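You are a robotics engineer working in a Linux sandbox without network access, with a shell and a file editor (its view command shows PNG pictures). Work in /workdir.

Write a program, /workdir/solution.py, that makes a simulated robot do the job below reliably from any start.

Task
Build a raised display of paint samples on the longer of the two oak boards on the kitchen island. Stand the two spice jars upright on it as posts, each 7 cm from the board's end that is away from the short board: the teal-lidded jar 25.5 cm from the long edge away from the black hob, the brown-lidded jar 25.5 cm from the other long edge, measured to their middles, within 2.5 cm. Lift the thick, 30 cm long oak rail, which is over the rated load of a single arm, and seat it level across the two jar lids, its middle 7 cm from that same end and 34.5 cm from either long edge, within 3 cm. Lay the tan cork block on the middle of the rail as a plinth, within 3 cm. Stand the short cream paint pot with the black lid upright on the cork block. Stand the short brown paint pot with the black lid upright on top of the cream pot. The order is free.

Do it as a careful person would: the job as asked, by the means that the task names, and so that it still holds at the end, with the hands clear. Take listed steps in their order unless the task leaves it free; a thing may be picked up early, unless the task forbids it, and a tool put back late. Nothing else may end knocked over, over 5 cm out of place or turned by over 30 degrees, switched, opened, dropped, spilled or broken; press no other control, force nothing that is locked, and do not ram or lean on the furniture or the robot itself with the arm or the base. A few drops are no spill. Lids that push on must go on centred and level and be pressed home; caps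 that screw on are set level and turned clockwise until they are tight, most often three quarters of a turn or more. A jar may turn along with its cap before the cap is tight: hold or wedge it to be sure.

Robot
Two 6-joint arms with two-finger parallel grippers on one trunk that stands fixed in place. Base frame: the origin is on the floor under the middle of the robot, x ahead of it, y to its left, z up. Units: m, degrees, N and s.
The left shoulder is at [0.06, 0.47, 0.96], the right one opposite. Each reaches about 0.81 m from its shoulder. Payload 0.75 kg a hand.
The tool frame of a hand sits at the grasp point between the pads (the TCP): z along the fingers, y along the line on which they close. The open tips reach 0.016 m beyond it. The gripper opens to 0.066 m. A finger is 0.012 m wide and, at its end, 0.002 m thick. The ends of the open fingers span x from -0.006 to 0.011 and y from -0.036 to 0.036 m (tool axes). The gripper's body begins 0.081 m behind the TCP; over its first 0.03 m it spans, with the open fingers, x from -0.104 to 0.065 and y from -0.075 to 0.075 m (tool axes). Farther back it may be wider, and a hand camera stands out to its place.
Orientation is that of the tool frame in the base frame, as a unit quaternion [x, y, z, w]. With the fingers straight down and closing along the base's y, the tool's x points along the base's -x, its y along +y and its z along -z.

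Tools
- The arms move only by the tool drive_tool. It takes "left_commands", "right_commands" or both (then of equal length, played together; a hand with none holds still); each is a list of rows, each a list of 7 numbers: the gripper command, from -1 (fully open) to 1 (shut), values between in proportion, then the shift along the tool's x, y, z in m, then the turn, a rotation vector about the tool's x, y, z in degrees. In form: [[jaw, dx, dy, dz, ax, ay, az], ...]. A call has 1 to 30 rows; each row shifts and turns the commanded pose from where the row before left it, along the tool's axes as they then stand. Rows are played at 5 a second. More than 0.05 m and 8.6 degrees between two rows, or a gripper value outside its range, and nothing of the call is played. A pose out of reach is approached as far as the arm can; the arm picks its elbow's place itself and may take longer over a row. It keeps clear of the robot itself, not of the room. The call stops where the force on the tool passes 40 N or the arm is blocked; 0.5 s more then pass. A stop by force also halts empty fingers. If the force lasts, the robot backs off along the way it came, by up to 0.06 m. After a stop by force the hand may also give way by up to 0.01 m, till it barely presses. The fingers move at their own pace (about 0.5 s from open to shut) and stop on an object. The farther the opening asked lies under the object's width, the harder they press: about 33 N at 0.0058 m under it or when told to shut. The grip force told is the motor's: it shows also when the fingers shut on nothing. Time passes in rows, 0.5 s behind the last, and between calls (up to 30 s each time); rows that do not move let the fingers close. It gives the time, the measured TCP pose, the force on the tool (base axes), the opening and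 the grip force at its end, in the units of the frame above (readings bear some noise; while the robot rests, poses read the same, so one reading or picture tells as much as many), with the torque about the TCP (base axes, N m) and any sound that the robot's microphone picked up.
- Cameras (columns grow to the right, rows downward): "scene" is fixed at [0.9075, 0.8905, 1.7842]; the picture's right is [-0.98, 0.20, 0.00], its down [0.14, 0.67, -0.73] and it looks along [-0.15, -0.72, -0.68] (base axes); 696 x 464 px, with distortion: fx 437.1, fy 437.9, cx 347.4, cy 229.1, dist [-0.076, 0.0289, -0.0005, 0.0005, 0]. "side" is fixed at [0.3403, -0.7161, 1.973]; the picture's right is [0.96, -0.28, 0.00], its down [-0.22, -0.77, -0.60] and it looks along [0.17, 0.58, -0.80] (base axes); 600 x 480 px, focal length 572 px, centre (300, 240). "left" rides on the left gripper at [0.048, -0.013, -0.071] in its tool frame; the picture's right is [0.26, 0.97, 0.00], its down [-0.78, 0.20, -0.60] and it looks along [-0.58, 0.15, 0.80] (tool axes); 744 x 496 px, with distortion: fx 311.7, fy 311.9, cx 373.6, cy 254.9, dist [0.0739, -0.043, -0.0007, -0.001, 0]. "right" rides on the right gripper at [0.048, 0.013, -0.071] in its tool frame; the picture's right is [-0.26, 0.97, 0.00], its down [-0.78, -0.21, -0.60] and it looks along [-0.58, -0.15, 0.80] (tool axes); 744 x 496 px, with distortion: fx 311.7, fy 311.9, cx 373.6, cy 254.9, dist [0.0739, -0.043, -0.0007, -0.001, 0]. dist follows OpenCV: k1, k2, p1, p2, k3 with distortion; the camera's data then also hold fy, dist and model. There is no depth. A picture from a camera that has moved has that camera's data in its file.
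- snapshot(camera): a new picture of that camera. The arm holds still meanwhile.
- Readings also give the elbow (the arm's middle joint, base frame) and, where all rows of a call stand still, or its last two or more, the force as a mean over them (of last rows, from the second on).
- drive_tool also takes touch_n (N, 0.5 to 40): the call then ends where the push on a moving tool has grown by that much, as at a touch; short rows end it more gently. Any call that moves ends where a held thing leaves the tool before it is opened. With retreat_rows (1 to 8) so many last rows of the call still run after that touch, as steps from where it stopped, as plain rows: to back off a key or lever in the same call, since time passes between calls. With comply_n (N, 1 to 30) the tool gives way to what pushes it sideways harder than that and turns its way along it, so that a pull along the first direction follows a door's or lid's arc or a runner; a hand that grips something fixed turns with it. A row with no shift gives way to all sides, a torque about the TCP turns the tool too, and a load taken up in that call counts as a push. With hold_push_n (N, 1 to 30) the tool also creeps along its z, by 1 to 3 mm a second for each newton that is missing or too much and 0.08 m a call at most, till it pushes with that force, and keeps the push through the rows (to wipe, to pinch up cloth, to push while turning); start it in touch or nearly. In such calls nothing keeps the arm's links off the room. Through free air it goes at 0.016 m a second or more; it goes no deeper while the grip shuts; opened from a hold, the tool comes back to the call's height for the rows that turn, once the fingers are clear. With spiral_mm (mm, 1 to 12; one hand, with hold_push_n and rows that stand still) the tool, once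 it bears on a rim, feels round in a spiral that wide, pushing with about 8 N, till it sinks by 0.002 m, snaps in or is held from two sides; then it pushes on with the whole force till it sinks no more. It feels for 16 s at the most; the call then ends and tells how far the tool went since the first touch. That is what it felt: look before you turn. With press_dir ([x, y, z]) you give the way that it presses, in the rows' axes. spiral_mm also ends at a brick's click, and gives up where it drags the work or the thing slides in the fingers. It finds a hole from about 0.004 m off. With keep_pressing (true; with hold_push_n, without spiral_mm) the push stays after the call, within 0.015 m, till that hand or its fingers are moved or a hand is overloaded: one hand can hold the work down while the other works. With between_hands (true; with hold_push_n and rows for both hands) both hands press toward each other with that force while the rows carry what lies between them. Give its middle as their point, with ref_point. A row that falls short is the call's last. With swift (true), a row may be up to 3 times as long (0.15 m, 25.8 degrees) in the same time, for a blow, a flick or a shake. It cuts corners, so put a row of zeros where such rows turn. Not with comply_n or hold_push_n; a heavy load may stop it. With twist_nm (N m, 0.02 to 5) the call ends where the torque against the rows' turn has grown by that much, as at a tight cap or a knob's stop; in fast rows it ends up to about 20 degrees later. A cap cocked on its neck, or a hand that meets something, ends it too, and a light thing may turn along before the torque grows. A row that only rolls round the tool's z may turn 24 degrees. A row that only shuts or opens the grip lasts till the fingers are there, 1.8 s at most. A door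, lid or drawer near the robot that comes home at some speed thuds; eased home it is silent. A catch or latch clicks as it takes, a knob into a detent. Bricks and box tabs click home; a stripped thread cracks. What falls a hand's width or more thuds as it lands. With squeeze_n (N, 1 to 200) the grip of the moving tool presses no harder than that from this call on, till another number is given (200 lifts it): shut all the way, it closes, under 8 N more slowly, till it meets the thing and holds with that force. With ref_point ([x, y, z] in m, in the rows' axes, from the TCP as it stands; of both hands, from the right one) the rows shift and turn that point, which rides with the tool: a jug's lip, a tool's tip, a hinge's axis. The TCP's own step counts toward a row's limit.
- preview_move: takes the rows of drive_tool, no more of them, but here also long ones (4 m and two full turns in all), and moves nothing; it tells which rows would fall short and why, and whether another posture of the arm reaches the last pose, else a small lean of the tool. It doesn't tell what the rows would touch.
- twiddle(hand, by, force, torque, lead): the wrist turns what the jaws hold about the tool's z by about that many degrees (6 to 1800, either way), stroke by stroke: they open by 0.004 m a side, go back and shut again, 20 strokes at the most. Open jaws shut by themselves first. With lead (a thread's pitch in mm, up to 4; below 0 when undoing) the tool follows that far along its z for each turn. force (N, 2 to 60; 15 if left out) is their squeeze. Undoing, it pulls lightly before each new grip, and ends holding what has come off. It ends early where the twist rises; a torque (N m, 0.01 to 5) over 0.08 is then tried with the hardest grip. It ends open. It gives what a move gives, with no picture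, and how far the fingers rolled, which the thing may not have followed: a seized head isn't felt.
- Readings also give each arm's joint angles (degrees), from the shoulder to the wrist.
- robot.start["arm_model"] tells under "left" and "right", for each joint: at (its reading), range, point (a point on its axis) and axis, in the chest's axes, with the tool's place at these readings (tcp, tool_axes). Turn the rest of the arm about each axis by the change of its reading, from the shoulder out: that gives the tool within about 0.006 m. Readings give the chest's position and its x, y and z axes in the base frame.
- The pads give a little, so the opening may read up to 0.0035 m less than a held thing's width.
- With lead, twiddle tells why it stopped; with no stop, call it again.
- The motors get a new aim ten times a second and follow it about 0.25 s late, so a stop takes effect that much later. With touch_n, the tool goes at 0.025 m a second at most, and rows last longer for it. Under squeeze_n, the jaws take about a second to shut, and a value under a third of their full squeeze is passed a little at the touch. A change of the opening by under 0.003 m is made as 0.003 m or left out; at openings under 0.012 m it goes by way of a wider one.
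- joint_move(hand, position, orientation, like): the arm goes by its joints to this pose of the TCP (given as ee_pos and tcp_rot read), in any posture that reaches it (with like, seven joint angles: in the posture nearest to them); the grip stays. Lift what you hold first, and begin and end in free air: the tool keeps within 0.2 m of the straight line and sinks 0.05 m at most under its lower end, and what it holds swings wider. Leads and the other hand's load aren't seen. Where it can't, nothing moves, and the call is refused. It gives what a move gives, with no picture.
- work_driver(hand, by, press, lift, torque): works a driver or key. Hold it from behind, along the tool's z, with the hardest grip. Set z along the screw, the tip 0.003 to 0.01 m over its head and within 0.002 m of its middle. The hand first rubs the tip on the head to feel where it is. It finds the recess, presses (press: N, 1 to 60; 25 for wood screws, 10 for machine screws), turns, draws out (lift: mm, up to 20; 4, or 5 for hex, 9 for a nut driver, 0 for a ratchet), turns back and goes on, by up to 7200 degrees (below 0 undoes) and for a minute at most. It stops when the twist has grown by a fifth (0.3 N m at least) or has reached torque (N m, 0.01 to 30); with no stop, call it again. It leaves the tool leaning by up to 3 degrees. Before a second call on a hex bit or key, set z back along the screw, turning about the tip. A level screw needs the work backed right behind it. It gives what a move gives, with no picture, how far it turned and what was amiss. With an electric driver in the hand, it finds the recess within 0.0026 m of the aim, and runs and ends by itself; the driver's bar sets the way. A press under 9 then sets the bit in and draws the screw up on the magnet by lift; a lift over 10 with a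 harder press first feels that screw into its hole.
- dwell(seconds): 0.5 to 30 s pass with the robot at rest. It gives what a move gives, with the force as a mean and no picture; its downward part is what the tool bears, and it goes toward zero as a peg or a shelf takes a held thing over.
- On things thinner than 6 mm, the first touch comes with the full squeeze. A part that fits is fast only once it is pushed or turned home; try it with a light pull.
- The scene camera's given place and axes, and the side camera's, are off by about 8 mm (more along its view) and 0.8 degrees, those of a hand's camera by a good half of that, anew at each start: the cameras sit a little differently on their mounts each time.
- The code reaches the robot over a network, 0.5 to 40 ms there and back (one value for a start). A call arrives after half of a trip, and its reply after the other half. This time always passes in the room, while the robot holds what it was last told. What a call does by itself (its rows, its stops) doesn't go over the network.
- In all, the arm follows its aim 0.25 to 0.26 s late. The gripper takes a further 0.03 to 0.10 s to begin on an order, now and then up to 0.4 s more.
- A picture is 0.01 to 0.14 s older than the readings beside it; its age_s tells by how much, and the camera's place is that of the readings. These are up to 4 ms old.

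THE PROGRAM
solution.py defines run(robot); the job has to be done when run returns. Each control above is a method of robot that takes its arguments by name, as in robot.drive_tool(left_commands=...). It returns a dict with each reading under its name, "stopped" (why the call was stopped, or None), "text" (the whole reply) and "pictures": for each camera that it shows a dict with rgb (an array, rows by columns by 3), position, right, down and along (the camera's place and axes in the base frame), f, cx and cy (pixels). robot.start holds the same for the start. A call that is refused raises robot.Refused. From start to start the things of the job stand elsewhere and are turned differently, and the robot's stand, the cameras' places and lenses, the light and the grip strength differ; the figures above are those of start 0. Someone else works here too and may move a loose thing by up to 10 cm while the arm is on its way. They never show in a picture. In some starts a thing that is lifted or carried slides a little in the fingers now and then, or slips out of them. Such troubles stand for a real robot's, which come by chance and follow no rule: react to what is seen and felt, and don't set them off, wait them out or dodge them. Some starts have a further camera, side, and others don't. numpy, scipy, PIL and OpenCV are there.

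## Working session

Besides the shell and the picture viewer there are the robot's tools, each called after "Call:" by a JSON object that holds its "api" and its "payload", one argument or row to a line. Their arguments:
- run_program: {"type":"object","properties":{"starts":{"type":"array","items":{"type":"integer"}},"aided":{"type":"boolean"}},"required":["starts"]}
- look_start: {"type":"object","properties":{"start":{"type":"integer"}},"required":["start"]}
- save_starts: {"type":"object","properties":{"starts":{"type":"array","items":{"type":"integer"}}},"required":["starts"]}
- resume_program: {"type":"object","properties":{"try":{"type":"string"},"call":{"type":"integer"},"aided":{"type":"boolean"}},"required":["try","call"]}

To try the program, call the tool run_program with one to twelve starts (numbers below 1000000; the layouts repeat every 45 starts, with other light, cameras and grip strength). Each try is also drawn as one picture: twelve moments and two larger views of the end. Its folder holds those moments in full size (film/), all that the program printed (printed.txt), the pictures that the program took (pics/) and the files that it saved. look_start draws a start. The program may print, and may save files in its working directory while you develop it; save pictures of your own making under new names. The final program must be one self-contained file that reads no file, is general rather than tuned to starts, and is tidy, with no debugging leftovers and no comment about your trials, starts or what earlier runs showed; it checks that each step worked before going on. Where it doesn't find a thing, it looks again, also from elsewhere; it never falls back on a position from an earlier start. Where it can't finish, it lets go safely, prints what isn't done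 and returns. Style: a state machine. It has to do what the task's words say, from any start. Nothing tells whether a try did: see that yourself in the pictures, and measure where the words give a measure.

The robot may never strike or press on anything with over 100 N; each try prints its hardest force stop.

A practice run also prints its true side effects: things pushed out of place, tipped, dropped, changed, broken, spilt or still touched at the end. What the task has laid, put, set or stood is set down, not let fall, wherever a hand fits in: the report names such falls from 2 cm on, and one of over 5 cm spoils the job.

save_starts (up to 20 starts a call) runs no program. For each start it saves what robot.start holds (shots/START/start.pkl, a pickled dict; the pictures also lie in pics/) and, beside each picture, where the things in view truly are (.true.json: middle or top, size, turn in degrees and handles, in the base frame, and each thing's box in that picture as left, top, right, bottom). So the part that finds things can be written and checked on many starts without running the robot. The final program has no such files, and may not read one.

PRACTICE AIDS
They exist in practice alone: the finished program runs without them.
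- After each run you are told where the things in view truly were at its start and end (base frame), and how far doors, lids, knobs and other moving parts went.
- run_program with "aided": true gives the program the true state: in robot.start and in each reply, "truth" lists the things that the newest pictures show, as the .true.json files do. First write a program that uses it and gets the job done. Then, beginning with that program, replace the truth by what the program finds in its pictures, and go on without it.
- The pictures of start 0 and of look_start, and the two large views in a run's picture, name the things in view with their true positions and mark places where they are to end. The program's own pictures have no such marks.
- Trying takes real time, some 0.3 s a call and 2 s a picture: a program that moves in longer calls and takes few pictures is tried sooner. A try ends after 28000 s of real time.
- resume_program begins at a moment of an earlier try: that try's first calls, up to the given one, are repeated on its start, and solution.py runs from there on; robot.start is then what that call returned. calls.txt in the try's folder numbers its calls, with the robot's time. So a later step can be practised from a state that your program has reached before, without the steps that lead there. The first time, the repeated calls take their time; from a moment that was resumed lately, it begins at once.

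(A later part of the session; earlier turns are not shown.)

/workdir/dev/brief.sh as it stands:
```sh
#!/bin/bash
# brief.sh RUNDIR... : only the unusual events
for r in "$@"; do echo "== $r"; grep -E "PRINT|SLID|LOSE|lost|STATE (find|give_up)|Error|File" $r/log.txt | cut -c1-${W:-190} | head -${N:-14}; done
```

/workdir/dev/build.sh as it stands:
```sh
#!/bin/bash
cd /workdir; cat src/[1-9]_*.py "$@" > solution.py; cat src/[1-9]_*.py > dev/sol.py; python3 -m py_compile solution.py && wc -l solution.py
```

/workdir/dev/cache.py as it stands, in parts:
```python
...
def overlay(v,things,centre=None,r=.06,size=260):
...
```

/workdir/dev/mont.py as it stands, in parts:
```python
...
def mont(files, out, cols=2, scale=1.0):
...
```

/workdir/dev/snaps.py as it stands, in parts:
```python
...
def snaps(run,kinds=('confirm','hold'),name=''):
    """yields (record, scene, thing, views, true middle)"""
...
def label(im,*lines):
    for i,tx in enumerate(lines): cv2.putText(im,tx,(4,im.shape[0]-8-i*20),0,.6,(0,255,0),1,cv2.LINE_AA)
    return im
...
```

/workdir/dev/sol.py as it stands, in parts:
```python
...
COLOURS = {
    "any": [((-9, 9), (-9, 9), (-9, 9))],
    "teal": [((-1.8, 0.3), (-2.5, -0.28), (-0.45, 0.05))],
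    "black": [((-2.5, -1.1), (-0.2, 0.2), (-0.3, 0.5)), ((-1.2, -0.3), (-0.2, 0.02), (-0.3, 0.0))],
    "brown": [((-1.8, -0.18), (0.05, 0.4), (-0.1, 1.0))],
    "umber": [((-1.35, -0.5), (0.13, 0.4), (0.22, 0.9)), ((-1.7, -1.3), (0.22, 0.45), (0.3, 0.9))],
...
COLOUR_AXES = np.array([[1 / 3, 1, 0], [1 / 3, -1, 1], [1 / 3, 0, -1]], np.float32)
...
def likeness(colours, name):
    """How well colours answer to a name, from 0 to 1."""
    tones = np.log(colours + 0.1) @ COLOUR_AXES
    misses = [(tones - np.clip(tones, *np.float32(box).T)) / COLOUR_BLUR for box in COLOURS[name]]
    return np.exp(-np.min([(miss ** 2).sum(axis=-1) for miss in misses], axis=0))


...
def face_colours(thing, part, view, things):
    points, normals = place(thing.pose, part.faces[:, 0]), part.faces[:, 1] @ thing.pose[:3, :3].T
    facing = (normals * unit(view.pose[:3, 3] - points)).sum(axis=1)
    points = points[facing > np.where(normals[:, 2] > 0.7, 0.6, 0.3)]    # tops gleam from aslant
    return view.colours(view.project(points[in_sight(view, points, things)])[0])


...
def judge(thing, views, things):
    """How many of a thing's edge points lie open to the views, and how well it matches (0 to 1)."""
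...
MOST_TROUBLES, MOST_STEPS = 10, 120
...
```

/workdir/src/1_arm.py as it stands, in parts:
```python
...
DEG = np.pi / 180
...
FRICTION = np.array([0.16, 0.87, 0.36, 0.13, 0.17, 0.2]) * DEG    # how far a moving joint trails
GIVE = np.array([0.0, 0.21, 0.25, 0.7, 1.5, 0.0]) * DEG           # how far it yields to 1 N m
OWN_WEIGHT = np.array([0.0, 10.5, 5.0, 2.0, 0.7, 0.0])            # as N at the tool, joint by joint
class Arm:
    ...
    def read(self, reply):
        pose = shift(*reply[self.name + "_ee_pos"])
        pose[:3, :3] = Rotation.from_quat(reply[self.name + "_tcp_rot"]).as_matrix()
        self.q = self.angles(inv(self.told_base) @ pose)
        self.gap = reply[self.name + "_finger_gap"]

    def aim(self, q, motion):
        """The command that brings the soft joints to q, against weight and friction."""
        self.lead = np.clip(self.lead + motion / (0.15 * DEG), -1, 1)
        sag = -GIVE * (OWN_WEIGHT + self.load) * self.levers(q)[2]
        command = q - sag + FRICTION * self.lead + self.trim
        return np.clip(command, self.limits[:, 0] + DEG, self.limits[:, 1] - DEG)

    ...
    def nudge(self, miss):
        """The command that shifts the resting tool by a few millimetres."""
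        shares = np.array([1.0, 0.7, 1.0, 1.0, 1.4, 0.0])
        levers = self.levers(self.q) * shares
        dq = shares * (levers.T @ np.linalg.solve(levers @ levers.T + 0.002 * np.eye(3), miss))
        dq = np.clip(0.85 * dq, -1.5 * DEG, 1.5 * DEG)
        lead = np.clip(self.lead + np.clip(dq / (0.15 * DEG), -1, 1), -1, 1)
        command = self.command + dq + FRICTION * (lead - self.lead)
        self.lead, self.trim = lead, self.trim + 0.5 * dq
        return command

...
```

Call:
{"api": "run_program", "payload": {
  "starts": [0,2,12],
  "aided": true
}}

```text
start 0: the program ran to its end; ended at 513 s after 338 calls; force stops 0; side effects: none; picture: runs/012_start0/film.png
truly, at the start (base frame, m): spice jar middle [0.39, 0.25, 0.954], turned -180.0 degrees; long oak board top [0.884, 0.05, 0.904], turned -180.0 degrees; spice jar middle [0.39, -0.17, 0.954], turned -180.0 degrees; oak plinth rail middle [0.57, 0.04, 1.034], turned -90.0 degrees; cork sanding block middle [0.4, 0.34, 0.918], turned -180.0 degrees; cream touch-up paint pot middle [0.461, 0.194, 0.928], turned -26.0 degrees; brown touch-up paint pot middle [0.41, -0.26, 0.928], turned -180.0 degrees; lid middle [0.39, 0.25, 0.998], turned 180.0 degrees; lid middle [0.39, -0.17, 0.998], turned 180.0 degrees; white cable drum middle [0.57, 0.04, 0.959], turned 180.0 degrees
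truly, at the end (base frame, m): spice jar middle [0.417, 0.126, 0.954], turned 169.0 degrees; long oak board top [0.884, 0.05, 0.904], turned 180.0 degrees; spice jar middle [0.413, -0.053, 0.954], turned 173.0 degrees; oak plinth rail middle [0.418, 0.037, 1.027], turned -92.0 degrees; cork sanding block middle [0.42, 0.033, 1.061], turned 90.0 degrees; cream touch-up paint pot middle [0.418, 0.033, 1.099], turned 20.0 degrees; brown touch-up paint pot middle [0.418, 0.037, 1.147], turned -126.0 degrees; lid middle [0.417, 0.126, 0.998], turned 169.0 degrees; lid middle [0.413, -0.053, 0.998], turned 173.0 degrees
The display is built.

start 2: the program ran to its end; ended at 465 s after 302 calls; force stops 0; side effects: none; picture: runs/012_start2/film.png
truly, at the start (base frame, m): spice jar middle [0.44, 0.25, 0.954], turned -180.0 degrees; long oak board top [0.934, 0.05, 0.904], turned -180.0 degrees; spice jar middle [0.44, -0.17, 0.954], turned -180.0 degrees; oak plinth rail middle [0.62, 0.04, 1.034], turned -90.0 degrees; cork sanding block middle [0.45, 0.34, 0.918], turned -180.0 degrees; cream touch-up paint pot middle [0.531, 0.228, 0.928], turned -20.0 degrees; brown touch-up paint pot middle [0.46, -0.26, 0.928], turned -180.0 degrees; lid middle [0.44, 0.25, 0.998], turned 180.0 degrees; lid middle [0.44, -0.17, 0.998], turned 180.0 degrees; white cable drum middle [0.62, 0.04, 0.959], turned 180.0 degrees
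truly, at the end (base frame, m): spice jar middle [0.463, 0.128, 0.954], turned 170.0 degrees; long oak board top [0.934, 0.05, 0.904], turned 180.0 degrees; spice jar middle [0.465, -0.05, 0.954], turned -157.0 degrees; oak plinth rail middle [0.462, 0.044, 1.027], turned -89.0 degrees; cork sanding block middle [0.465, 0.04, 1.061], turned 90.0 degrees; cream touch-up paint pot middle [0.461, 0.041, 1.099], turned -9.0 degrees; brown touch-up paint pot middle [0.455, 0.041, 1.147], turned -142.0 degrees; lid middle [0.463, 0.128, 0.998], turned 170.0 degrees; lid middle [0.465, -0.05, 0.998], turned -157.0 degrees
The display is built.

start 12: the program ran to its end; ended at 455 s after 300 calls; force stops 0; side effects: none; picture: runs/012_start12/film.png
truly, at the start (base frame, m): spice jar middle [0.39, 0.25, 0.954], turned 180.0 degrees; long oak board top [0.884, 0.05, 0.904], turned 180.0 degrees; spice jar middle [0.39, -0.17, 0.954], turned 180.0 degrees; oak plinth rail middle [0.57, 0.04, 1.034], turned -90.0 degrees; cork sanding block middle [0.4, 0.34, 0.918], turned 180.0 degrees; cream touch-up paint pot middle [0.581, 0.241, 0.928], turned -153.0 degrees; brown touch-up paint pot middle [0.41, -0.26, 0.928], turned 180.0 degrees; lid middle [0.39, 0.25, 0.998], turned 180.0 degrees; lid middle [0.39, -0.17, 0.998], turned 180.0 degrees; white cable drum middle [0.57, 0.04, 0.959], turned -180.0 degrees
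truly, at the end (base frame, m): spice jar middle [0.41, 0.129, 0.954], turned 169.0 degrees; long oak board top [0.884, 0.05, 0.904], turned 180.0 degrees; spice jar middle [0.412, -0.051, 0.954], turned 177.0 degrees; oak plinth rail middle [0.409, 0.041, 1.027], turned -89.0 degrees; cork sanding block middle [0.412, 0.045, 1.061], turned 90.0 degrees; cream touch-up paint pot middle [0.413, 0.044, 1.099], turned -164.0 degrees; brown touch-up paint pot middle [0.412, 0.045, 1.147], turned 173.0 degrees; lid middle [0.41, 0.129, 0.998], turned 169.0 degrees; lid middle [0.412, -0.051, 0.998], turned 177.0 degrees
truly, parts that move: right island door turns from 0 (shut) to 100 (open) degrees: 0 at the start, 0 to 0 on the way, 0 at the end
The display is built.
```

View /workdir/runs/012_start0/film.png

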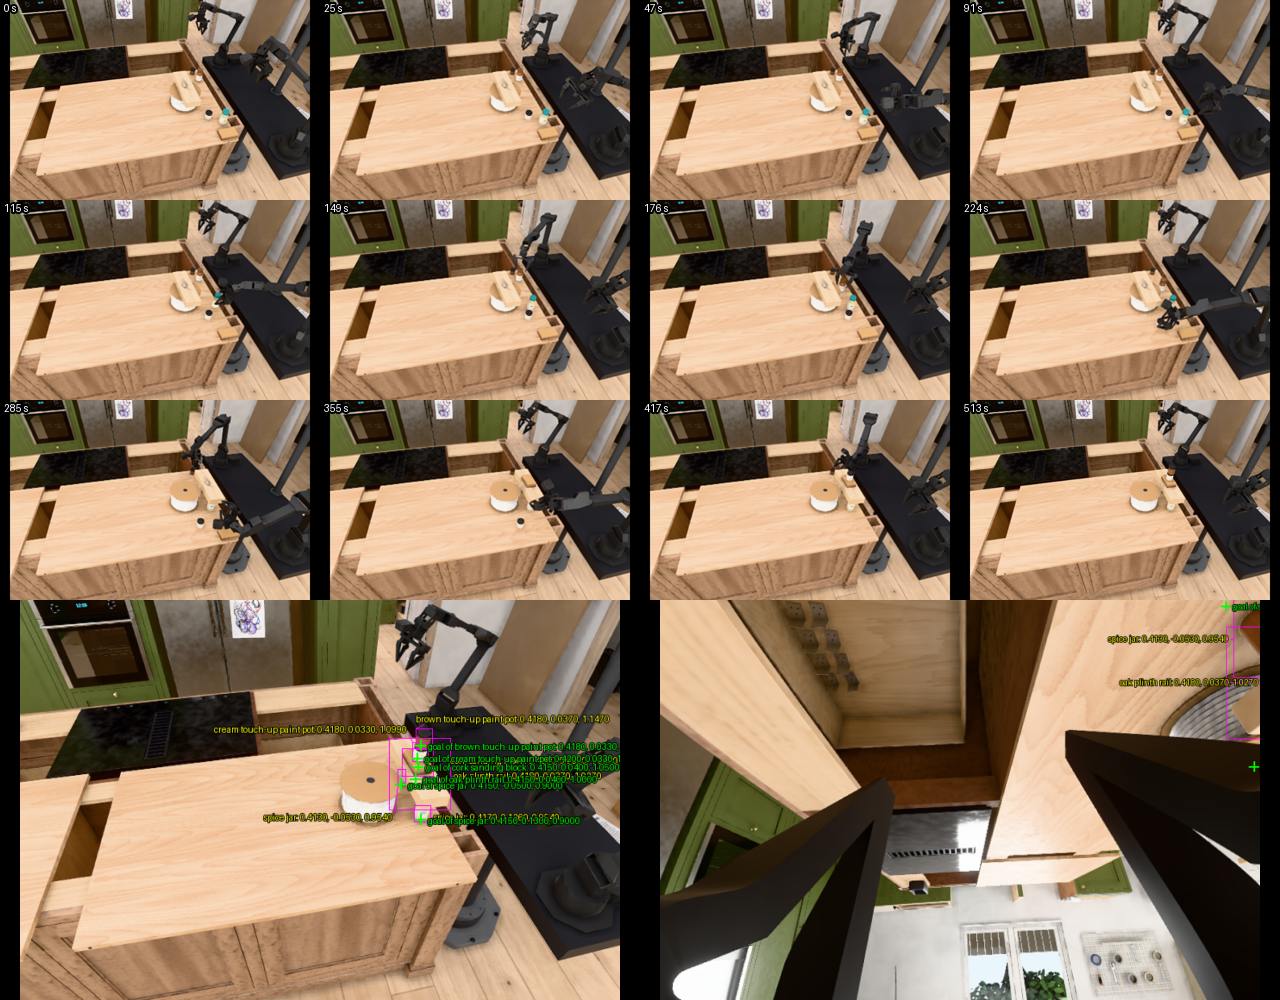

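```bash
cd /workdir
mkdir -p keep; cp -r src keep/src_012; dev/brief.sh runs/012_*; for r in runs/012_*; do awk '/MOVE rail/,/MOVE cork/' $r/log.txt | grep -E "glide|settle|grip |hold|STATE l" | cut -c1-150 | tail -n +5; echo; done
```

```text
== runs/012_start0
[189 264s]   hold SLID rail [224.4  -0.1 127.9] yaw 90 tilt 1.1 err [ 0.5 -1.4  0.9] truetilt 1 [93.0, 0.86] gap [0.042, 0.0418] dgrip [ 5.8 -0.6 -3.3] [5.3 0.1 0.4]
[338 513s] PRINT The display is built.
== runs/012_start12
[300 455s] PRINT The display is built.
== runs/012_start2
[302 465s] PRINT The display is built.
[180 257s]     settle [-0.2 -0.8  0.6] [ 0.3  1.3 -1.8]
[181 259s]     grip [0.042, 0.0426]
[184 260s] STATE lift
[185 261s]     glide [ 0.8 -1.   0.5] [ 1.6 -1.3  3.1]
[186 263s]     glide [ 1.9 -0.5 -6.4] [ 3.9 -1.3 -2.4]
[189 264s]   hold SLID rail [224.4  -0.1 127.9] yaw 90 tilt 1.1 err [ 0.5 -1.4  0.9] truetilt 1 [93.0, 0.86] gap [0.042, 0.0418] dgrip [ 5.8 -0.6 -3.3
[189 264s] STATE lift
[190 270s]     glide [ 1.2 -0.2  0. ] [ 3.8 -0.1 -0.5]
[193 271s]   hold ok rail [ 70.2  -1.6 124.3] yaw 88 tilt 0.4 err [ 0.1 -0.9  2.3] truetilt 1 [65.0, 0.78] gap [0.0418, 0.0415] dgrip [0. 0. 0.] [0. 0
[194 272s]     glide [ 1.1 -1.1  6.5] [ 2.1 -0.9  7.1]
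[195 273s]     settle [-0.4 -1.   0.1] [-0.3 -0.7  0.3]
[198 274s]   hold ok rail [ 67.2  -2.  113.9] yaw 88 tilt 0.7 err [ 0.1 -0.3  2.9] truetilt 1 [65.0, 0.78] gap [0.0418, 0.0415] dgrip [0. 0. 0.] [0. 0
[199 276s]     glide [ 0.7 -0.1  2.7] [1.1 0.4 2.8]
[200 278s]     glide [ 1.5 -0.2  6.8] [1.7 0.4 4.1]
[202 281s]     grip [0.0661, 0.0661]
[203 285s]     glide [ 0.5 -1.2 -1.3] [ 1.7  0.3 -1.3]

[144 202s]     settle [ 0.5 -1.5  1.5] [0.1 0.  0.3]
[145 204s]     grip [0.0422, 0.0422]
[148 205s] STATE lift
[149 206s]     glide [ 1.3  0.3 -0.9] [ 0.7 -0.1 -1.5]
[150 208s]     glide [ 2.8  1.  -5.7] [ 2.8  0.9 -6.9]
[153 209s]   hold ok rail [226.1   2.9 126.1] yaw 90 tilt 1.1 err [ 1.2 -0.5  1.1] truetilt 1 [87.0, 0.84] gap [0.042, 0.042] dgrip [0. 0. 0.] [0. 0. 
[153 209s] STATE lift
[154 214s]     glide [1.6 1.  3. ] [2.6 1.  0.7]
[157 215s]   hold ok rail [ 63.2   3.5 126.9] yaw 91 tilt 0.9 err [1.2 0.  1.9] truetilt 1 [56.0, 0.78] gap [0.0415, 0.042] dgrip [0. 0. 0.] [0. 0. 0.
[158 217s]     glide [-0.4 -0.1  7.8] [ 0.5 -0.4  7.1]
[159 218s]     settle [-0.1  0.1  0.9] [ 0.7 -0.1  0.8]
[162 219s]   hold ok rail [ 62.2   2.8 115.2] yaw 91 tilt 0.7 err [ 1.1 -0.7  2.2] truetilt 1 [58.0, 0.73] gap [0.0418, 0.0418] dgrip [0. 0. 0.] [0. 0
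[163 221s]     glide [-0.4  0.3  2.1] [-0.1  0.2  1.9]
[164 223s]     glide [-0.7  0.4  4.3] [-0.2  0.4  3.8]
[166 226s]     grip [0.0658, 0.0655]
[167 230s]     glide [ 0.8 -0.5 -0.1] [ 1.9 -0.4 -3.3]

[142 209s]     settle [ 1.7 -0.1 -0.4] [ 0.3 -0.8  1.5]
[143 211s]     grip [0.0405, 0.0423]
[146 212s] STATE lift
[147 213s]     glide [ 0.1  0.3 -1.7] [ 0.6  0.3 -1.1]
[148 215s]     glide [ 0.6  0.8 -9.8] [ 1.6  1.1 -7.3]
[151 216s]   hold ok rail [224.    1.3 123.3] yaw 90 tilt 1.1 err [ 2.1 -2.1  1.3] truetilt 1 [83.0, 0.44] gap [0.0405, 0.0418] dgrip [0. 0. 0.] [0. 0
[151 216s] STATE lift
[152 221s]     glide [-1.6 -0.2 -3.8] [ 0.7  2.5 -0.5]
[155 222s]   hold ok rail [ 64.3   2.7 121.8] yaw 91 tilt 0.3 err [ 1.2 -3.7  0.8] truetilt 1 [82.0, 0.49] gap [0.0407, 0.0418] dgrip [0. 0. 0.] [0. 0
[156 224s]     glide [-2.3 -0.8  1.2] [0.1 1.7 6.3]
[164 230s]     settle [-1.1  0.  -0.2] [-1.3  1.4 -0.9]
[167 231s]   hold ok rail [ 64.9   2.3 113.5] yaw 91 tilt 0.6 err [ 1.8 -4.1  1.5] truetilt 0 [84.0, 0.51] gap [0.0403, 0.0421] dgrip [0. 0. 0.] [0. 0
[168 234s]     glide [-1.9  0.1  3.5] [-0.8  1.3  2.5]
[169 236s]     glide [-1.3 -0.3  4.2] [0.1 0.8 4.2]
[171 239s]     grip [0.0661, 0.0659]
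[172 243s]     glide [-1.  -0.5 -5.3] [-0.5  0.2 -1.2]
```

```bash
cd /workdir; python3 - <<'E'
p='src/1_arm.py'; s=open(p).read()
s=s.replace('''GIVE = np.array(''','''DRAG = np.array([0.0, 0.09, 0.05, 0.02, 0.02, 0.0]) * DEG         # and how much more for 1 N of load
GIVE = np.array(''',1)
s=s.replace('''command = q - sag + FRICTION * self.lead + self.trim''','''command = q - sag + (FRICTION + DRAG * self.load) * self.lead + self.trim''')
s=s.replace('''command = self.command + dq + FRICTION * (lead - self.lead)''','''command = self.command + dq + (FRICTION + DRAG * self.load) * (lead - self.lead)''')
open(p,'w').write(s)
E
bash dev/build.sh dev/hook.py dev/tail.py
```

```text
1640 solution.py
```

Call:
{"api": "run_program", "payload": {
  "starts": [1,3,4,5,6,7,8,9,10,11,13,14],
  "aided": true
}}

```text
start 1: the program ran to its end; ended at 859 s after 485 calls; force stops 0; side effects: none; picture: runs/013_start1/film.png
truly, at the start (base frame, m): spice jar middle [0.39, 0.25, 0.954], turned 180.0 degrees; long oak board top [0.884, 0.05, 0.904], turned 180.0 degrees; spice jar middle [0.39, -0.17, 0.954], turned 180.0 degrees; oak plinth rail middle [0.57, 0.04, 1.034], turned -90.0 degrees; cork sanding block middle [0.4, 0.34, 0.918], turned 180.0 degrees; cream touch-up paint pot middle [0.553, 0.335, 0.928], turned 159.0 degrees; brown touch-up paint pot middle [0.41, -0.26, 0.928], turned 180.0 degrees; lid middle [0.39, 0.25, 0.998], turned 180.0 degrees; lid middle [0.39, -0.17, 0.998], turned 180.0 degrees; white cable drum middle [0.57, 0.04, 0.959], turned 180.0 degrees
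truly, at the end (base frame, m): spice jar middle [0.409, 0.125, 0.954], turned 170.0 degrees; long oak board top [0.884, 0.05, 0.904], turned 180.0 degrees; spice jar middle [0.413, -0.054, 0.954], turned 173.0 degrees; oak plinth rail middle [0.412, 0.035, 1.027], turned -88.0 degrees; cork sanding block middle [0.411, 0.036, 1.061], turned 90.0 degrees; cream touch-up paint pot middle [0.553, 0.335, 0.928], turned 159.0 degrees; brown touch-up paint pot middle [0.41, -0.26, 0.928], turned 180.0 degrees; lid middle [0.409, 0.125, 0.998], turned 170.0 degrees; lid middle [0.413, -0.054, 0.998], turned 173.0 degrees
Not done: placing the cream pot, placing the brown pot

start 3: the program ran to its end; ended at 461 s after 298 calls; force stops 0; side effects: none; picture: runs/013_start3/film.png
truly, at the start (base frame, m): spice jar middle [0.44, 0.3, 0.954], turned -180.0 degrees; long oak board top [0.934, 0.1, 0.904], turned -180.0 degrees; spice jar middle [0.44, -0.12, 0.954], turned -180.0 degrees; oak plinth rail middle [0.62, 0.09, 1.034], turned -90.0 degrees; cork sanding block middle [0.45, 0.39, 0.918], turned -180.0 degrees; cream touch-up paint pot middle [0.574, 0.227, 0.928], turned 89.0 degrees; brown touch-up paint pot middle [0.46, -0.21, 0.928], turned -180.0 degrees; lid middle [0.44, 0.3, 0.998], turned 180.0 degrees; lid middle [0.44, -0.12, 0.998], turned 180.0 degrees; white cable drum middle [0.62, 0.09, 0.959], turned 180.0 degrees
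truly, at the end (base frame, m): spice jar middle [0.463, 0.176, 0.954], turned 167.0 degrees; long oak board top [0.934, 0.1, 0.904], turned -180.0 degrees; spice jar middle [0.462, -0.002, 0.954], turned 172.0 degrees; oak plinth rail middle [0.462, 0.088, 1.027], turned -90.0 degrees; cork sanding block middle [0.46, 0.09, 1.061], turned 89.0 degrees; cream touch-up paint pot middle [0.459, 0.091, 1.099], turned 145.0 degrees; brown touch-up paint pot middle [0.457, 0.093, 1.147], turned -174.0 degrees; lid middle [0.463, 0.176, 0.998], turned 167.0 degrees
The display is built.

start 4: the program ran to its end; ended at 1046 s after 607 calls; force stops 0; side effects: none; picture: runs/013_start4/film.png
truly, at the start (base frame, m): spice jar middle [0.39, 0.25, 0.954], turned 180.0 degrees; long oak board top [0.884, 0.05, 0.904], turned 180.0 degrees; spice jar middle [0.39, -0.17, 0.954], turned 180.0 degrees; oak plinth rail middle [0.57, 0.04, 1.034], turned -90.0 degrees; cork sanding block middle [0.4, 0.34, 0.918], turned 180.0 degrees; cream touch-up paint pot middle [0.579, 0.316, 0.928], turned 101.0 degrees; brown touch-up paint pot middle [0.41, -0.26, 0.928], turned 180.0 degrees; lid middle [0.39, 0.25, 0.998], turned 180.0 degrees; lid middle [0.39, -0.17, 0.998], turned 180.0 degrees; white cable drum middle [0.57, 0.04, 0.959], turned 180.0 degrees
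truly, at the end (base frame, m): spice jar middle [0.41, 0.13, 0.954], turned 170.0 degrees; long oak board top [0.884, 0.05, 0.904], turned 180.0 degrees; spice jar middle [0.41, -0.055, 0.954], turned 174.0 degrees; oak plinth rail middle [0.408, 0.038, 1.027], turned -90.0 degrees; cork sanding block middle [0.4, 0.34, 0.918], turned 180.0 degrees; cream touch-up paint pot middle [0.579, 0.316, 0.928], turned 101.0 degrees; brown touch-up paint pot middle [0.41, -0.26, 0.928], turned 180.0 degrees; lid middle [0.41, 0.13, 0.998], turned 170.0 degrees; lid middle [0.41, -0.055, 0.998], turned 174.0 degrees
Not done: placing the cork block, placing the cream pot, placing the brown pot

start 5: the program ran to its end; ended at 492 s after 312 calls; force stops 0; side effects: none; picture: runs/013_start5/film.png
truly, at the start (base frame, m): spice jar middle [0.39, 0.2, 0.954], turned 180.0 degrees; long oak board top [0.884, 0.0, 0.904], turned 180.0 degrees; spice jar middle [0.39, -0.22, 0.954], turned 180.0 degrees; oak plinth rail middle [0.57, -0.01, 1.034], turned -90.0 degrees; cork sanding block middle [0.4, 0.29, 0.918], turned 180.0 degrees; cream touch-up paint pot middle [0.571, 0.235, 0.928], turned 46.0 degrees; brown touch-up paint pot middle [0.41, -0.31, 0.928], turned 180.0 degrees; lid middle [0.39, 0.2, 0.998], turned 180.0 degrees; lid middle [0.39, -0.22, 0.998], turned 180.0 degrees; white cable drum middle [0.57, -0.01, 0.959], turned 180.0 degrees
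truly, at the end (base frame, m): spice jar middle [0.411, 0.082, 0.954], turned 171.0 degrees; long oak board top [0.884, 0.0, 0.904], turned -180.0 degrees; spice jar middle [0.411, -0.1, 0.954], turned -155.0 degrees; oak plinth rail middle [0.413, -0.008, 1.027], turned -90.0 degrees; cork sanding block middle [0.413, -0.008, 1.061], turned 89.0 degrees; cream touch-up paint pot middle [0.411, -0.005, 1.099], turned 3.0 degrees; brown touch-up paint pot middle [0.41, -0.004, 1.147], turned 178.0 degrees; lid middle [0.411, -0.1, 0.998], turned -155.0 degrees; lid middle [0.411, 0.082, 0.998], turned 171.0 degrees
The display is built.

start 6: the program ran to its end; ended at 474 s after 307 calls; force stops 0; side effects: none; picture: runs/013_start6/film.png
truly, at the start (base frame, m): spice jar middle [0.39, 0.2, 0.954], turned 180.0 degrees; long oak board top [0.884, 0.0, 0.904], turned 180.0 degrees; spice jar middle [0.39, -0.22, 0.954], turned 180.0 degrees; oak plinth rail middle [0.57, -0.01, 1.034], turned -90.0 degrees; cork sanding block middle [0.4, 0.29, 0.918], turned 180.0 degrees; cream touch-up paint pot middle [0.55, 0.265, 0.928], turned -9.0 degrees; brown touch-up paint pot middle [0.41, -0.31, 0.928], turned 180.0 degrees; lid middle [0.39, 0.2, 0.998], turned 180.0 degrees; lid middle [0.39, -0.22, 0.998], turned 180.0 degrees; white cable drum middle [0.57, -0.01, 0.959], turned 180.0 degrees
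truly, at the end (base frame, m): spice jar middle [0.406, 0.08, 0.954], turned 169.0 degrees; long oak board top [0.884, 0.0, 0.904], turned -180.0 degrees; spice jar middle [0.41, -0.103, 0.954], turned -156.0 degrees; oak plinth rail middle [0.407, -0.009, 1.027], turned -88.0 degrees; cork sanding block middle [0.411, -0.015, 1.061], turned 91.0 degrees; cream touch-up paint pot middle [0.41, -0.016, 1.099], turned -26.0 degrees; brown touch-up paint pot middle [0.408, -0.017, 1.147], turned 177.0 degrees; lid middle [0.41, -0.103, 0.998], turned -156.0 degrees; lid middle [0.406, 0.08, 0.998], turned 169.0 degrees
The display is built.

start 7: the program ran to its end; ended at 513 s after 330 calls; force stops 0; side effects: none; picture: runs/013_start7/film.png
truly, at the start (base frame, m): spice jar middle [0.39, 0.3, 0.954], turned 180.0 degrees; long oak board top [0.884, 0.1, 0.904], turned 180.0 degrees; spice jar middle [0.39, -0.12, 0.954], turned 180.0 degrees; oak plinth rail middle [0.57, 0.09, 1.034], turned -90.0 degrees; cork sanding block middle [0.4, 0.39, 0.918], turned 180.0 degrees; cream touch-up paint pot middle [0.624, 0.328, 0.928], turned 179.0 degrees; brown touch-up paint pot middle [0.41, -0.21, 0.928], turned 180.0 degrees; lid middle [0.39, 0.3, 0.998], turned 180.0 degrees; lid middle [0.39, -0.12, 0.998], turned 180.0 degrees; white cable drum middle [0.57, 0.09, 0.959], turned -180.0 degrees
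truly, at the end (base frame, m): spice jar middle [0.41, 0.18, 0.954], turned 170.0 degrees; long oak board top [0.884, 0.1, 0.904], turned 180.0 degrees; spice jar middle [0.411, -0.006, 0.954], turned 173.0 degrees; oak plinth rail middle [0.409, 0.087, 1.027], turned -90.0 degrees; cork sanding block middle [0.408, 0.085, 1.061], turned 90.0 degrees; cream touch-up paint pot middle [0.412, 0.08, 1.099], turned 142.0 degrees; brown touch-up paint pot middle [0.409, 0.077, 1.147], turned 158.0 degrees; lid middle [0.41, 0.18, 0.998], turned 170.0 degrees
The display is built.

start 8: the program ran to its end; ended at 528 s after 333 calls; force stops 0; side effects: none; picture: runs/013_start8/film.png
truly, at the start (base frame, m): spice jar middle [0.39, 0.25, 0.954], turned 180.0 degrees; long oak board top [0.884, 0.05, 0.904], turned 180.0 degrees; spice jar middle [0.39, -0.17, 0.954], turned 180.0 degrees; oak plinth rail middle [0.57, 0.04, 1.034], turned -90.0 degrees; cork sanding block middle [0.4, 0.34, 0.918], turned 180.0 degrees; cream touch-up paint pot middle [0.446, 0.178, 0.928], turned -84.0 degrees; brown touch-up paint pot middle [0.41, -0.26, 0.928], turned 180.0 degrees; lid middle [0.39, 0.25, 0.998], turned 180.0 degrees; lid middle [0.39, -0.17, 0.998], turned 180.0 degrees; white cable drum middle [0.57, 0.04, 0.959], turned 180.0 degrees
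truly, at the end (base frame, m): spice jar middle [0.41, 0.131, 0.954], turned 169.0 degrees; long oak board top [0.884, 0.05, 0.904], turned -180.0 degrees; spice jar middle [0.412, -0.05, 0.954], turned 173.0 degrees; oak plinth rail middle [0.41, 0.04, 1.027], turned -90.0 degrees; cork sanding block middle [0.408, 0.038, 1.061], turned 89.0 degrees; cream touch-up paint pot middle [0.408, 0.036, 1.099], turned 142.0 degrees; brown touch-up paint pot middle [0.407, 0.036, 1.147], turned 175.0 degrees; lid middle [0.41, 0.131, 0.998], turned 169.0 degrees; lid middle [0.412, -0.05, 0.998], turned 173.0 degrees
The display is built.

start 9: the program ran to its end; ended at 892 s after 492 calls; force stops 0; side effects: none; picture: runs/013_start9/film.png
truly, at the start (base frame, m): spice jar middle [0.39, 0.2, 0.954], turned -180.0 degrees; long oak board top [0.884, 0.0, 0.904], turned -180.0 degrees; spice jar middle [0.39, -0.22, 0.954], turned -180.0 degrees; oak plinth rail middle [0.57, -0.01, 1.034], turned -90.0 degrees; cork sanding block middle [0.4, 0.29, 0.918], turned -180.0 degrees; cream touch-up paint pot middle [0.536, 0.254, 0.928], turned 52.0 degrees; brown touch-up paint pot middle [0.41, -0.31, 0.928], turned -180.0 degrees; lid middle [0.39, -0.22, 0.998], turned 180.0 degrees; lid middle [0.39, 0.2, 0.998], turned 180.0 degrees
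truly, at the end (base frame, m): spice jar middle [0.41, 0.079, 0.954], turned 172.0 degrees; long oak board top [0.884, 0.0, 0.904], turned -180.0 degrees; spice jar middle [0.413, -0.103, 0.954], turned -156.0 degrees; oak plinth rail middle [0.411, -0.01, 1.027], turned -89.0 degrees; cork sanding block middle [0.407, -0.012, 1.061], turned 89.0 degrees; cream touch-up paint pot middle [0.536, 0.254, 0.928], turned 52.0 degrees; brown touch-up paint pot middle [0.41, -0.31, 0.928], turned -180.0 degrees; lid middle [0.413, -0.103, 0.998], turned -156.0 degrees; lid middle [0.41, 0.079, 0.998], turned 172.0 degrees
Not done: placing the cream pot, placing the brown pot

start 10: the program ran to its end; ended at 461 s after 299 calls; force stops 0; side effects: none; picture: runs/013_start10/film.png
truly, at the start (base frame, m): spice jar middle [0.39, 0.25, 0.954], turned 180.0 degrees; long oak board top [0.884, 0.05, 0.904], turned 180.0 degrees; spice jar middle [0.39, -0.17, 0.954], turned 180.0 degrees; oak plinth rail middle [0.57, 0.04, 1.034], turned -90.0 degrees; cork sanding block middle [0.4, 0.34, 0.918], turned 180.0 degrees; cream touch-up paint pot middle [0.498, 0.19, 0.928], turned -161.0 degrees; brown touch-up paint pot middle [0.41, -0.26, 0.928], turned 180.0 degrees; lid middle [0.39, 0.25, 0.998], turned 180.0 degrees; lid middle [0.39, -0.17, 0.998], turned 180.0 degrees; white cable drum middle [0.57, 0.04, 0.959], turned 180.0 degrees
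truly, at the end (base frame, m): spice jar middle [0.413, 0.126, 0.954], turned 170.0 degrees; long oak board top [0.884, 0.05, 0.904], turned -180.0 degrees; spice jar middle [0.413, -0.052, 0.954], turned 173.0 degrees; oak plinth rail middle [0.411, 0.039, 1.027], turned -90.0 degrees; cork sanding block middle [0.41, 0.035, 1.061], turned 89.0 degrees; cream touch-up paint pot middle [0.408, 0.038, 1.099], turned -119.0 degrees; brown touch-up paint pot middle [0.406, 0.042, 1.147], turned -124.0 degrees; lid middle [0.413, 0.126, 0.998], turned 170.0 degrees; lid middle [0.413, -0.052, 0.998], turned 173.0 degrees
The display is built.

start 11: the program ran to its end; ended at 491 s after 308 calls; force stops 0; side effects: none; picture: runs/013_start11/film.png
truly, at the start (base frame, m): spice jar middle [0.39, 0.25, 0.954], turned 180.0 degrees; long oak board top [0.884, 0.05, 0.904], turned 180.0 degrees; spice jar middle [0.39, -0.17, 0.954], turned 180.0 degrees; oak plinth rail middle [0.57, 0.04, 1.034], turned -90.0 degrees; cork sanding block middle [0.4, 0.34, 0.918], turned 180.0 degrees; cream touch-up paint pot middle [0.512, 0.334, 0.928], turned 77.0 degrees; brown touch-up paint pot middle [0.41, -0.26, 0.928], turned 180.0 degrees; lid middle [0.39, 0.25, 0.998], turned 180.0 degrees; lid middle [0.39, -0.17, 0.998], turned 180.0 degrees; white cable drum middle [0.57, 0.04, 0.959], turned 180.0 degrees
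truly, at the end (base frame, m): spice jar middle [0.412, 0.126, 0.954], turned 168.0 degrees; long oak board top [0.884, 0.05, 0.904], turned 180.0 degrees; spice jar middle [0.412, -0.052, 0.954], turned 173.0 degrees; oak plinth rail middle [0.415, 0.038, 1.027], turned -90.0 degrees; cork sanding block middle [0.414, 0.032, 1.061], turned 90.0 degrees; cream touch-up paint pot middle [0.41, 0.034, 1.099], turned 73.0 degrees; brown touch-up paint pot middle [0.412, 0.035, 1.147], turned 174.0 degrees; lid middle [0.412, 0.126, 0.998], turned 168.0 degrees; lid middle [0.412, -0.052, 0.998], turned 173.0 degrees
The display is built.

start 13: the program ran to its end; ended at 477 s after 308 calls; force stops 0; side effects: none; picture: runs/013_start13/film.png
truly, at the start (base frame, m): spice jar middle [0.39, 0.3, 0.954], turned 180.0 degrees; long oak board top [0.884, 0.1, 0.904], turned -180.0 degrees; spice jar middle [0.39, -0.12, 0.954], turned 180.0 degrees; oak plinth rail middle [0.57, 0.09, 1.034], turned -90.0 degrees; cork sanding block middle [0.4, 0.39, 0.918], turned -180.0 degrees; cream touch-up paint pot middle [0.464, 0.259, 0.928], turned 100.0 degrees; brown touch-up paint pot middle [0.41, -0.21, 0.928], turned -180.0 degrees; lid middle [0.39, 0.3, 0.998], turned 180.0 degrees; lid middle [0.39, -0.12, 0.998], turned 180.0 degrees; white cable drum middle [0.57, 0.09, 0.959], turned 180.0 degrees
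truly, at the end (base frame, m): spice jar middle [0.411, 0.177, 0.954], turned 166.0 degrees; long oak board top [0.884, 0.1, 0.904], turned 180.0 degrees; spice jar middle [0.412, -0.004, 0.954], turned 171.0 degrees; oak plinth rail middle [0.412, 0.086, 1.027], turned -89.0 degrees; cork sanding block middle [0.415, 0.082, 1.061], turned 90.0 degrees; cream touch-up paint pot middle [0.417, 0.083, 1.099], turned 126.0 degrees; brown touch-up paint pot middle [0.416, 0.083, 1.147], turned -145.0 degrees; lid middle [0.411, 0.177, 0.998], turned 166.0 degrees
The display is built.

start 14: the program ran to its end; ended at 462 s after 311 calls; force stops 0; side effects: none; picture: runs/013_start14/film.png
truly, at the start (base frame, m): spice jar middle [0.39, 0.25, 0.954], turned 180.0 degrees; long oak board top [0.884, 0.05, 0.904], turned 180.0 degrees; spice jar middle [0.39, -0.17, 0.954], turned 180.0 degrees; oak plinth rail middle [0.57, 0.04, 1.034], turned -90.0 degrees; cork sanding block middle [0.4, 0.34, 0.918], turned 180.0 degrees; cream touch-up paint pot middle [0.568, 0.318, 0.928], turned -50.0 degrees; brown touch-up paint pot middle [0.41, -0.26, 0.928], turned 180.0 degrees; lid middle [0.39, 0.25, 0.998], turned 180.0 degrees; lid middle [0.39, -0.17, 0.998], turned 180.0 degrees; white cable drum middle [0.57, 0.04, 0.959], turned -180.0 degrees
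truly, at the end (base frame, m): spice jar middle [0.415, 0.126, 0.954], turned 170.0 degrees; long oak board top [0.884, 0.05, 0.904], turned 180.0 degrees; spice jar middle [0.414, -0.053, 0.954], turned 174.0 degrees; oak plinth rail middle [0.416, 0.037, 1.027], turned -90.0 degrees; cork sanding block middle [0.414, 0.039, 1.061], turned 86.0 degrees; cream touch-up paint pot middle [0.415, 0.035, 1.099], turned -99.0 degrees; brown touch-up paint pot middle [0.413, 0.036, 1.147], turned 174.0 degrees; lid middle [0.415, 0.126, 0.998], turned 170.0 degrees; lid middle [0.414, -0.053, 0.998], turned 174.0 degrees
The display is built.
```

```bash
cd /workdir; N=6 W=170 dev/brief.sh runs/013_* | grep -v "is built"
```

```text
== runs/013_start1
[82 123s]   hold SLID teal-lidded jar [61.7 94.5 10.5] yaw -11 tilt 0.0 err [2.4 1.1 2. ] truetilt 0 [54.0, 0.85] gap [0.0418] dgrip [ 2.1 -4.  -0.6]
[209 308s]   LOSE cream pot [205.2 297.7   0. ] yaw 0 tilt 0.0 err [ 0.9  0.3 -0. ] truetilt 0 (97, 0.2)
[209 308s]   confirm False cream pot lost (97, 0.2)
[209 308s] STATE find
[222 335s]   LOSE cream pot [205.6 297.2   0. ] yaw 0 tilt 0.0 err [ 1.3 -0.2 -0. ] truetilt 0 (97, 0.22)
[222 335s]   confirm False cream pot lost (97, 0.22)
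== runs/013_start10
[114 163s]   hold SLID brown-lidded jar [  42.3 -208.7    2. ] yaw -0 tilt 0.4 err [0.1 0.2 1.5] truetilt 0 [62.0, 0.82] gap [0.0426] dgrip [ 1.   1.  16.3]
== runs/013_start11
[168 247s]   LOSE cork block [ 48.6 303.3   0. ] yaw -0 tilt 0.0 err [-23.7  54.9  -0. ] truetilt 0 (106, 0.14)
[168 247s]   confirm False cork block lost (106, 0.14)
[168 247s] STATE find
== runs/013_start13
== runs/013_start14
== runs/013_start3
== runs/013_start4
[179 259s]   LOSE cork block [ 53.1 302.4   0. ] yaw -0 tilt 0.0 err [ 1.8 -0.  -0. ] truetilt 0 (18, 0.79)
[183 267s] STATE find
[204 309s]   LOSE cork block [ 53.6 302.2   0. ] yaw -0 tilt 0.0 err [ 2.3 -0.2 -0. ] truetilt 0 (20, 0.61)
[208 316s] STATE find
[245 370s]   LOSE cork block [ 52.2 302.5   0. ] yaw 0 tilt 0.0 err [ 0.9  0.1 -0. ] truetilt 0 (23, 0.84)
[249 378s] STATE find
== runs/013_start5
[175 251s]   LOSE cork block [ 52.  301.2   0. ] yaw 0 tilt 0.0 err [-33.3  40.8  -0. ] truetilt 0 (106, 0.16)
[175 251s]   confirm False cork block lost (106, 0.16)
[175 251s] STATE find
[205 302s]   hold SLID cork block [ 84.6 259.3  22.8] yaw 2 tilt 0.3 err [-0.6 -2.1  0.8] truetilt 0 [39.0, 0.88] gap [0.057] dgrip [ 2.6  3.1 -0.7]
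[241 358s]   hold SLID cream pot [228.5 245.1  14.7] yaw -0 tilt 0.8 err [ 5.5 -2.4 -3.3] truetilt 1 [50.0, 0.81] gap [0.0385] dgrip [-4.3  0.9  3.2]
== runs/013_start6
== runs/013_start7
[209 292s]   hold SLID cork block [ 48.1 302.   18.3] yaw -0 tilt 0.7 err [-5.3  1.7  1.3] truetilt 2 [55.0, 0.81] gap [0.057] dgrip [ 2.3 -1.3  7.3]
[263 385s]   LOSE brown pot [  60.4 -297.1    0. ] yaw 0 tilt 0.0 err [-66.9 -10.5  -0. ] truetilt 0 (74, 0.11)
[263 385s]   confirm False brown pot lost (74, 0.11)
[263 385s] STATE find
== runs/013_start8
[295 454s]   hold SLID brown pot [ 59.1   1.5 244.7] yaw -6 tilt 7.8 err [-1.1 -2.6  1.5] truetilt 1 [33.0, 0.86] gap [0.0378] dgrip [ 1.1  1.2 -2.9]
== runs/013_start9
[209 307s]   LOSE cream pot [189.7 267.    0. ] yaw 0 tilt 0.0 err [ 2.4  0.6 -0. ] truetilt 0 (97, 0.3)
[209 307s]   confirm False cream pot lost (97, 0.3)
[209 307s] STATE find
[225 338s]   LOSE cream pot [188.1 266.8   0. ] yaw 0 tilt 0.0 err [ 0.8  0.4 -0. ] truetilt 0 (97, 0.32)
[225 338s]   confirm False cream pot lost (97, 0.32)
[229 345s] STATE find
```

```bash
cd /workdir/dev; cat > t_show.py <<'E'
from snaps import *
# t_show.py run:name:i,j,...  
ims=[]
for a in sys.argv[1:]:
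    run,name,idx=a.split(':'); D=list(snaps('../runs/'+run,name=name))
    for i in map(int,idx.split(',')):
        s,S,t,V,mid=D[i]
        for v in V[:1]:
            cs=[np.log(face_colours(t,p,v,S.things)+.1)@COLOUR_AXES for p in t.parts]
            ims.append(label(overlay(v,S.things)[:380,110:640].copy(),'%s %s %s %d %.2f'%(run[4:],os.path.basename(v.file)[:-4],s['kind'],*judge(t,[v],S.things)),'wood %s'%v.wood.round(),*['%.2f %.2f %.2f'%tuple(np.median(c,0)) for c in cs if len(c)]))
mont(ims,'../view/a.png',min(4,len(ims)),.75)
E
python3 t_show.py 013_start1:cream:0,1 013_start9:cream:0 013_start4:cork:2
```

```text
(no output)
```

View /workdir/view/a.png

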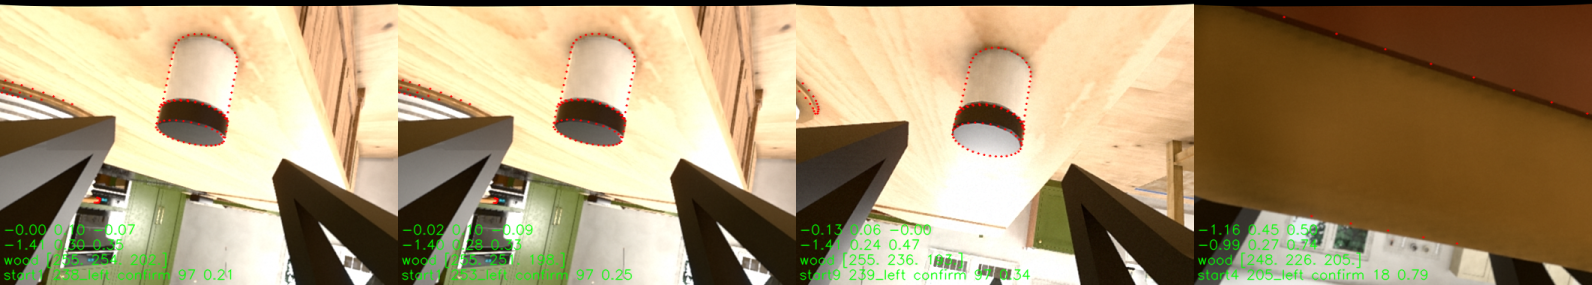

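```bash
cd /workdir/dev; cat > t_cols.py <<'E'
from snaps import *
import collections
R=collections.defaultdict(list)
for run in sys.argv[1:]:
    for s,S,t,V,mid in snaps(run):
        if mid is None or norm(mid-t.middle)>.006: continue
        for v in V:
            for p in t.parts:
                c=face_colours(t,p,v,S.things)
                if len(c)>3 and p.colour!='any': R[p.colour].append([*np.median(np.log(c+.1)@COLOUR_AXES,0),likeness(c,p.colour).mean()])
for k,x in R.items():
    x=np.array(x); print(k,len(x),COLOURS[k]); print('   pct',*[np.percentile(x[:,i],[0,5,95,100]) for i in range(3)],'like',np.percentile(x[:,3],[0,2,10,50]))
    print('   worst',*x[np.argsort(x[:,3])[:12:3]])
E
python3 t_cols.py ../runs/012_* ../runs/013_*
```

```text
teal 93 [((-1.8, 0.3), (-2.5, -0.28), (-0.45, 0.05))]
   pct [-1.45 -1.35 -0.88 -0.8 ] [-1.42 -1.38 -0.91 -0.68] [-0.2  -0.19 -0.11 -0.08] like [0.9  0.99 1.   1.  ]
   worst [-1.06 -0.89 -0.08  0.9 ] [-0.97 -1.23 -0.18  1.  ] [-1.35 -1.15 -0.15  1.  ] [-1.34 -0.92 -0.16  1.  ]
brown 106 [((-1.8, -0.18), (0.05, 0.4), (-0.1, 1.0))]
   pct [-1.88 -1.81 -1.32 -1.22] [0.24 0.25 0.35 0.38] [0.35 0.43 0.89 0.92] like [0.73 0.83 0.91 1.  ]
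   worst [-1.88  0.28  0.43  0.73] [-1.8   0.26  0.35  0.84] [-1.75  0.27  0.54  0.88] [-1.69  0.28  0.57  0.9 ]
black 342 [((-2.5, -1.1), (-0.2, 0.2), (-0.3, 0.5)), ((-1.2, -0.3), (-0.2, 0.02), (-0.3, 0.0))]
   pct [-2.16 -2.08 -1.31 -1.12] [-0.1  -0.01  0.27  0.3 ] [-0.17 -0.06  0.46  0.58] like [0.02 0.06 0.31 0.97]
   worst [-1.42  0.28  0.45  0.02] [-1.41  0.29  0.41  0.03] [-1.39  0.28  0.32  0.05] [-1.44  0.28  0.33  0.07]
cream 212 [((-0.6, 0.3), (-0.16, 0.08), (-0.18, 0.08))]
   pct [-0.67 -0.23  0.21  0.36] [-0.14 -0.13  0.1   0.16] [-0.18 -0.15  0.02  0.18] like [0.15 0.54 0.8  1.  ]
   worst [-0.23  0.16  0.18  0.15] [-0.08  0.12 -0.02  0.52] [-0.09  0.11 -0.04  0.55] [-0.63  0.06  0.11  0.64]
oak 282 [((-0.45, 0.35), (-0.13, 0.1), (-0.12, 0.22)), ((-0.9, -0.3), (0.0, 0.15), (0.05, 0.35))]
   pct [-0.92 -0.77  0.2   0.25] [-0.09 -0.05  0.17  0.23] [-0.07 -0.03  0.34  0.41] like [0.03 0.19 0.84 1.  ]
   worst [-0.62  0.23  0.33  0.03] [-0.49  0.21  0.28  0.13] [-0.35  0.2   0.15  0.2 ] [-0.84  0.11  0.41  0.27]
tan 176 [((-0.7, 0.15), (0.0, 0.2), (0.12, 0.4)), ((-1.2, -0.3), (0.08, 0.28), (0.25, 0.8))]
   pct [-1.68 -1.03 -0.13 -0.09] [0.04 0.06 0.27 0.34] [0.17 0.19 0.71 0.83] like [0.1  0.53 0.94 1.  ]
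   worst [-0.89  0.34  0.75  0.1 ] [-1.68  0.15  0.37  0.5 ] [-0.64  0.3   0.5   0.67] [-0.39  0.24  0.37  0.89]
umber 135 [((-1.35, -0.5), (0.13, 0.4), (0.22, 0.9)), ((-1.7, -1.3), (0.22, 0.45), (0.3, 0.9))]
   pct [-1.61 -1.56 -0.69 -0.5 ] [0.22 0.24 0.35 0.39] [0.3  0.44 0.86 0.88] like [0.6  0.74 0.86 1.  ]
   worst [-1.09  0.24  0.87  0.6 ] [-1.09  0.28  0.52  0.75] [-1.41  0.28  0.6   0.82] [-1.42  0.3   0.58  0.82]
```

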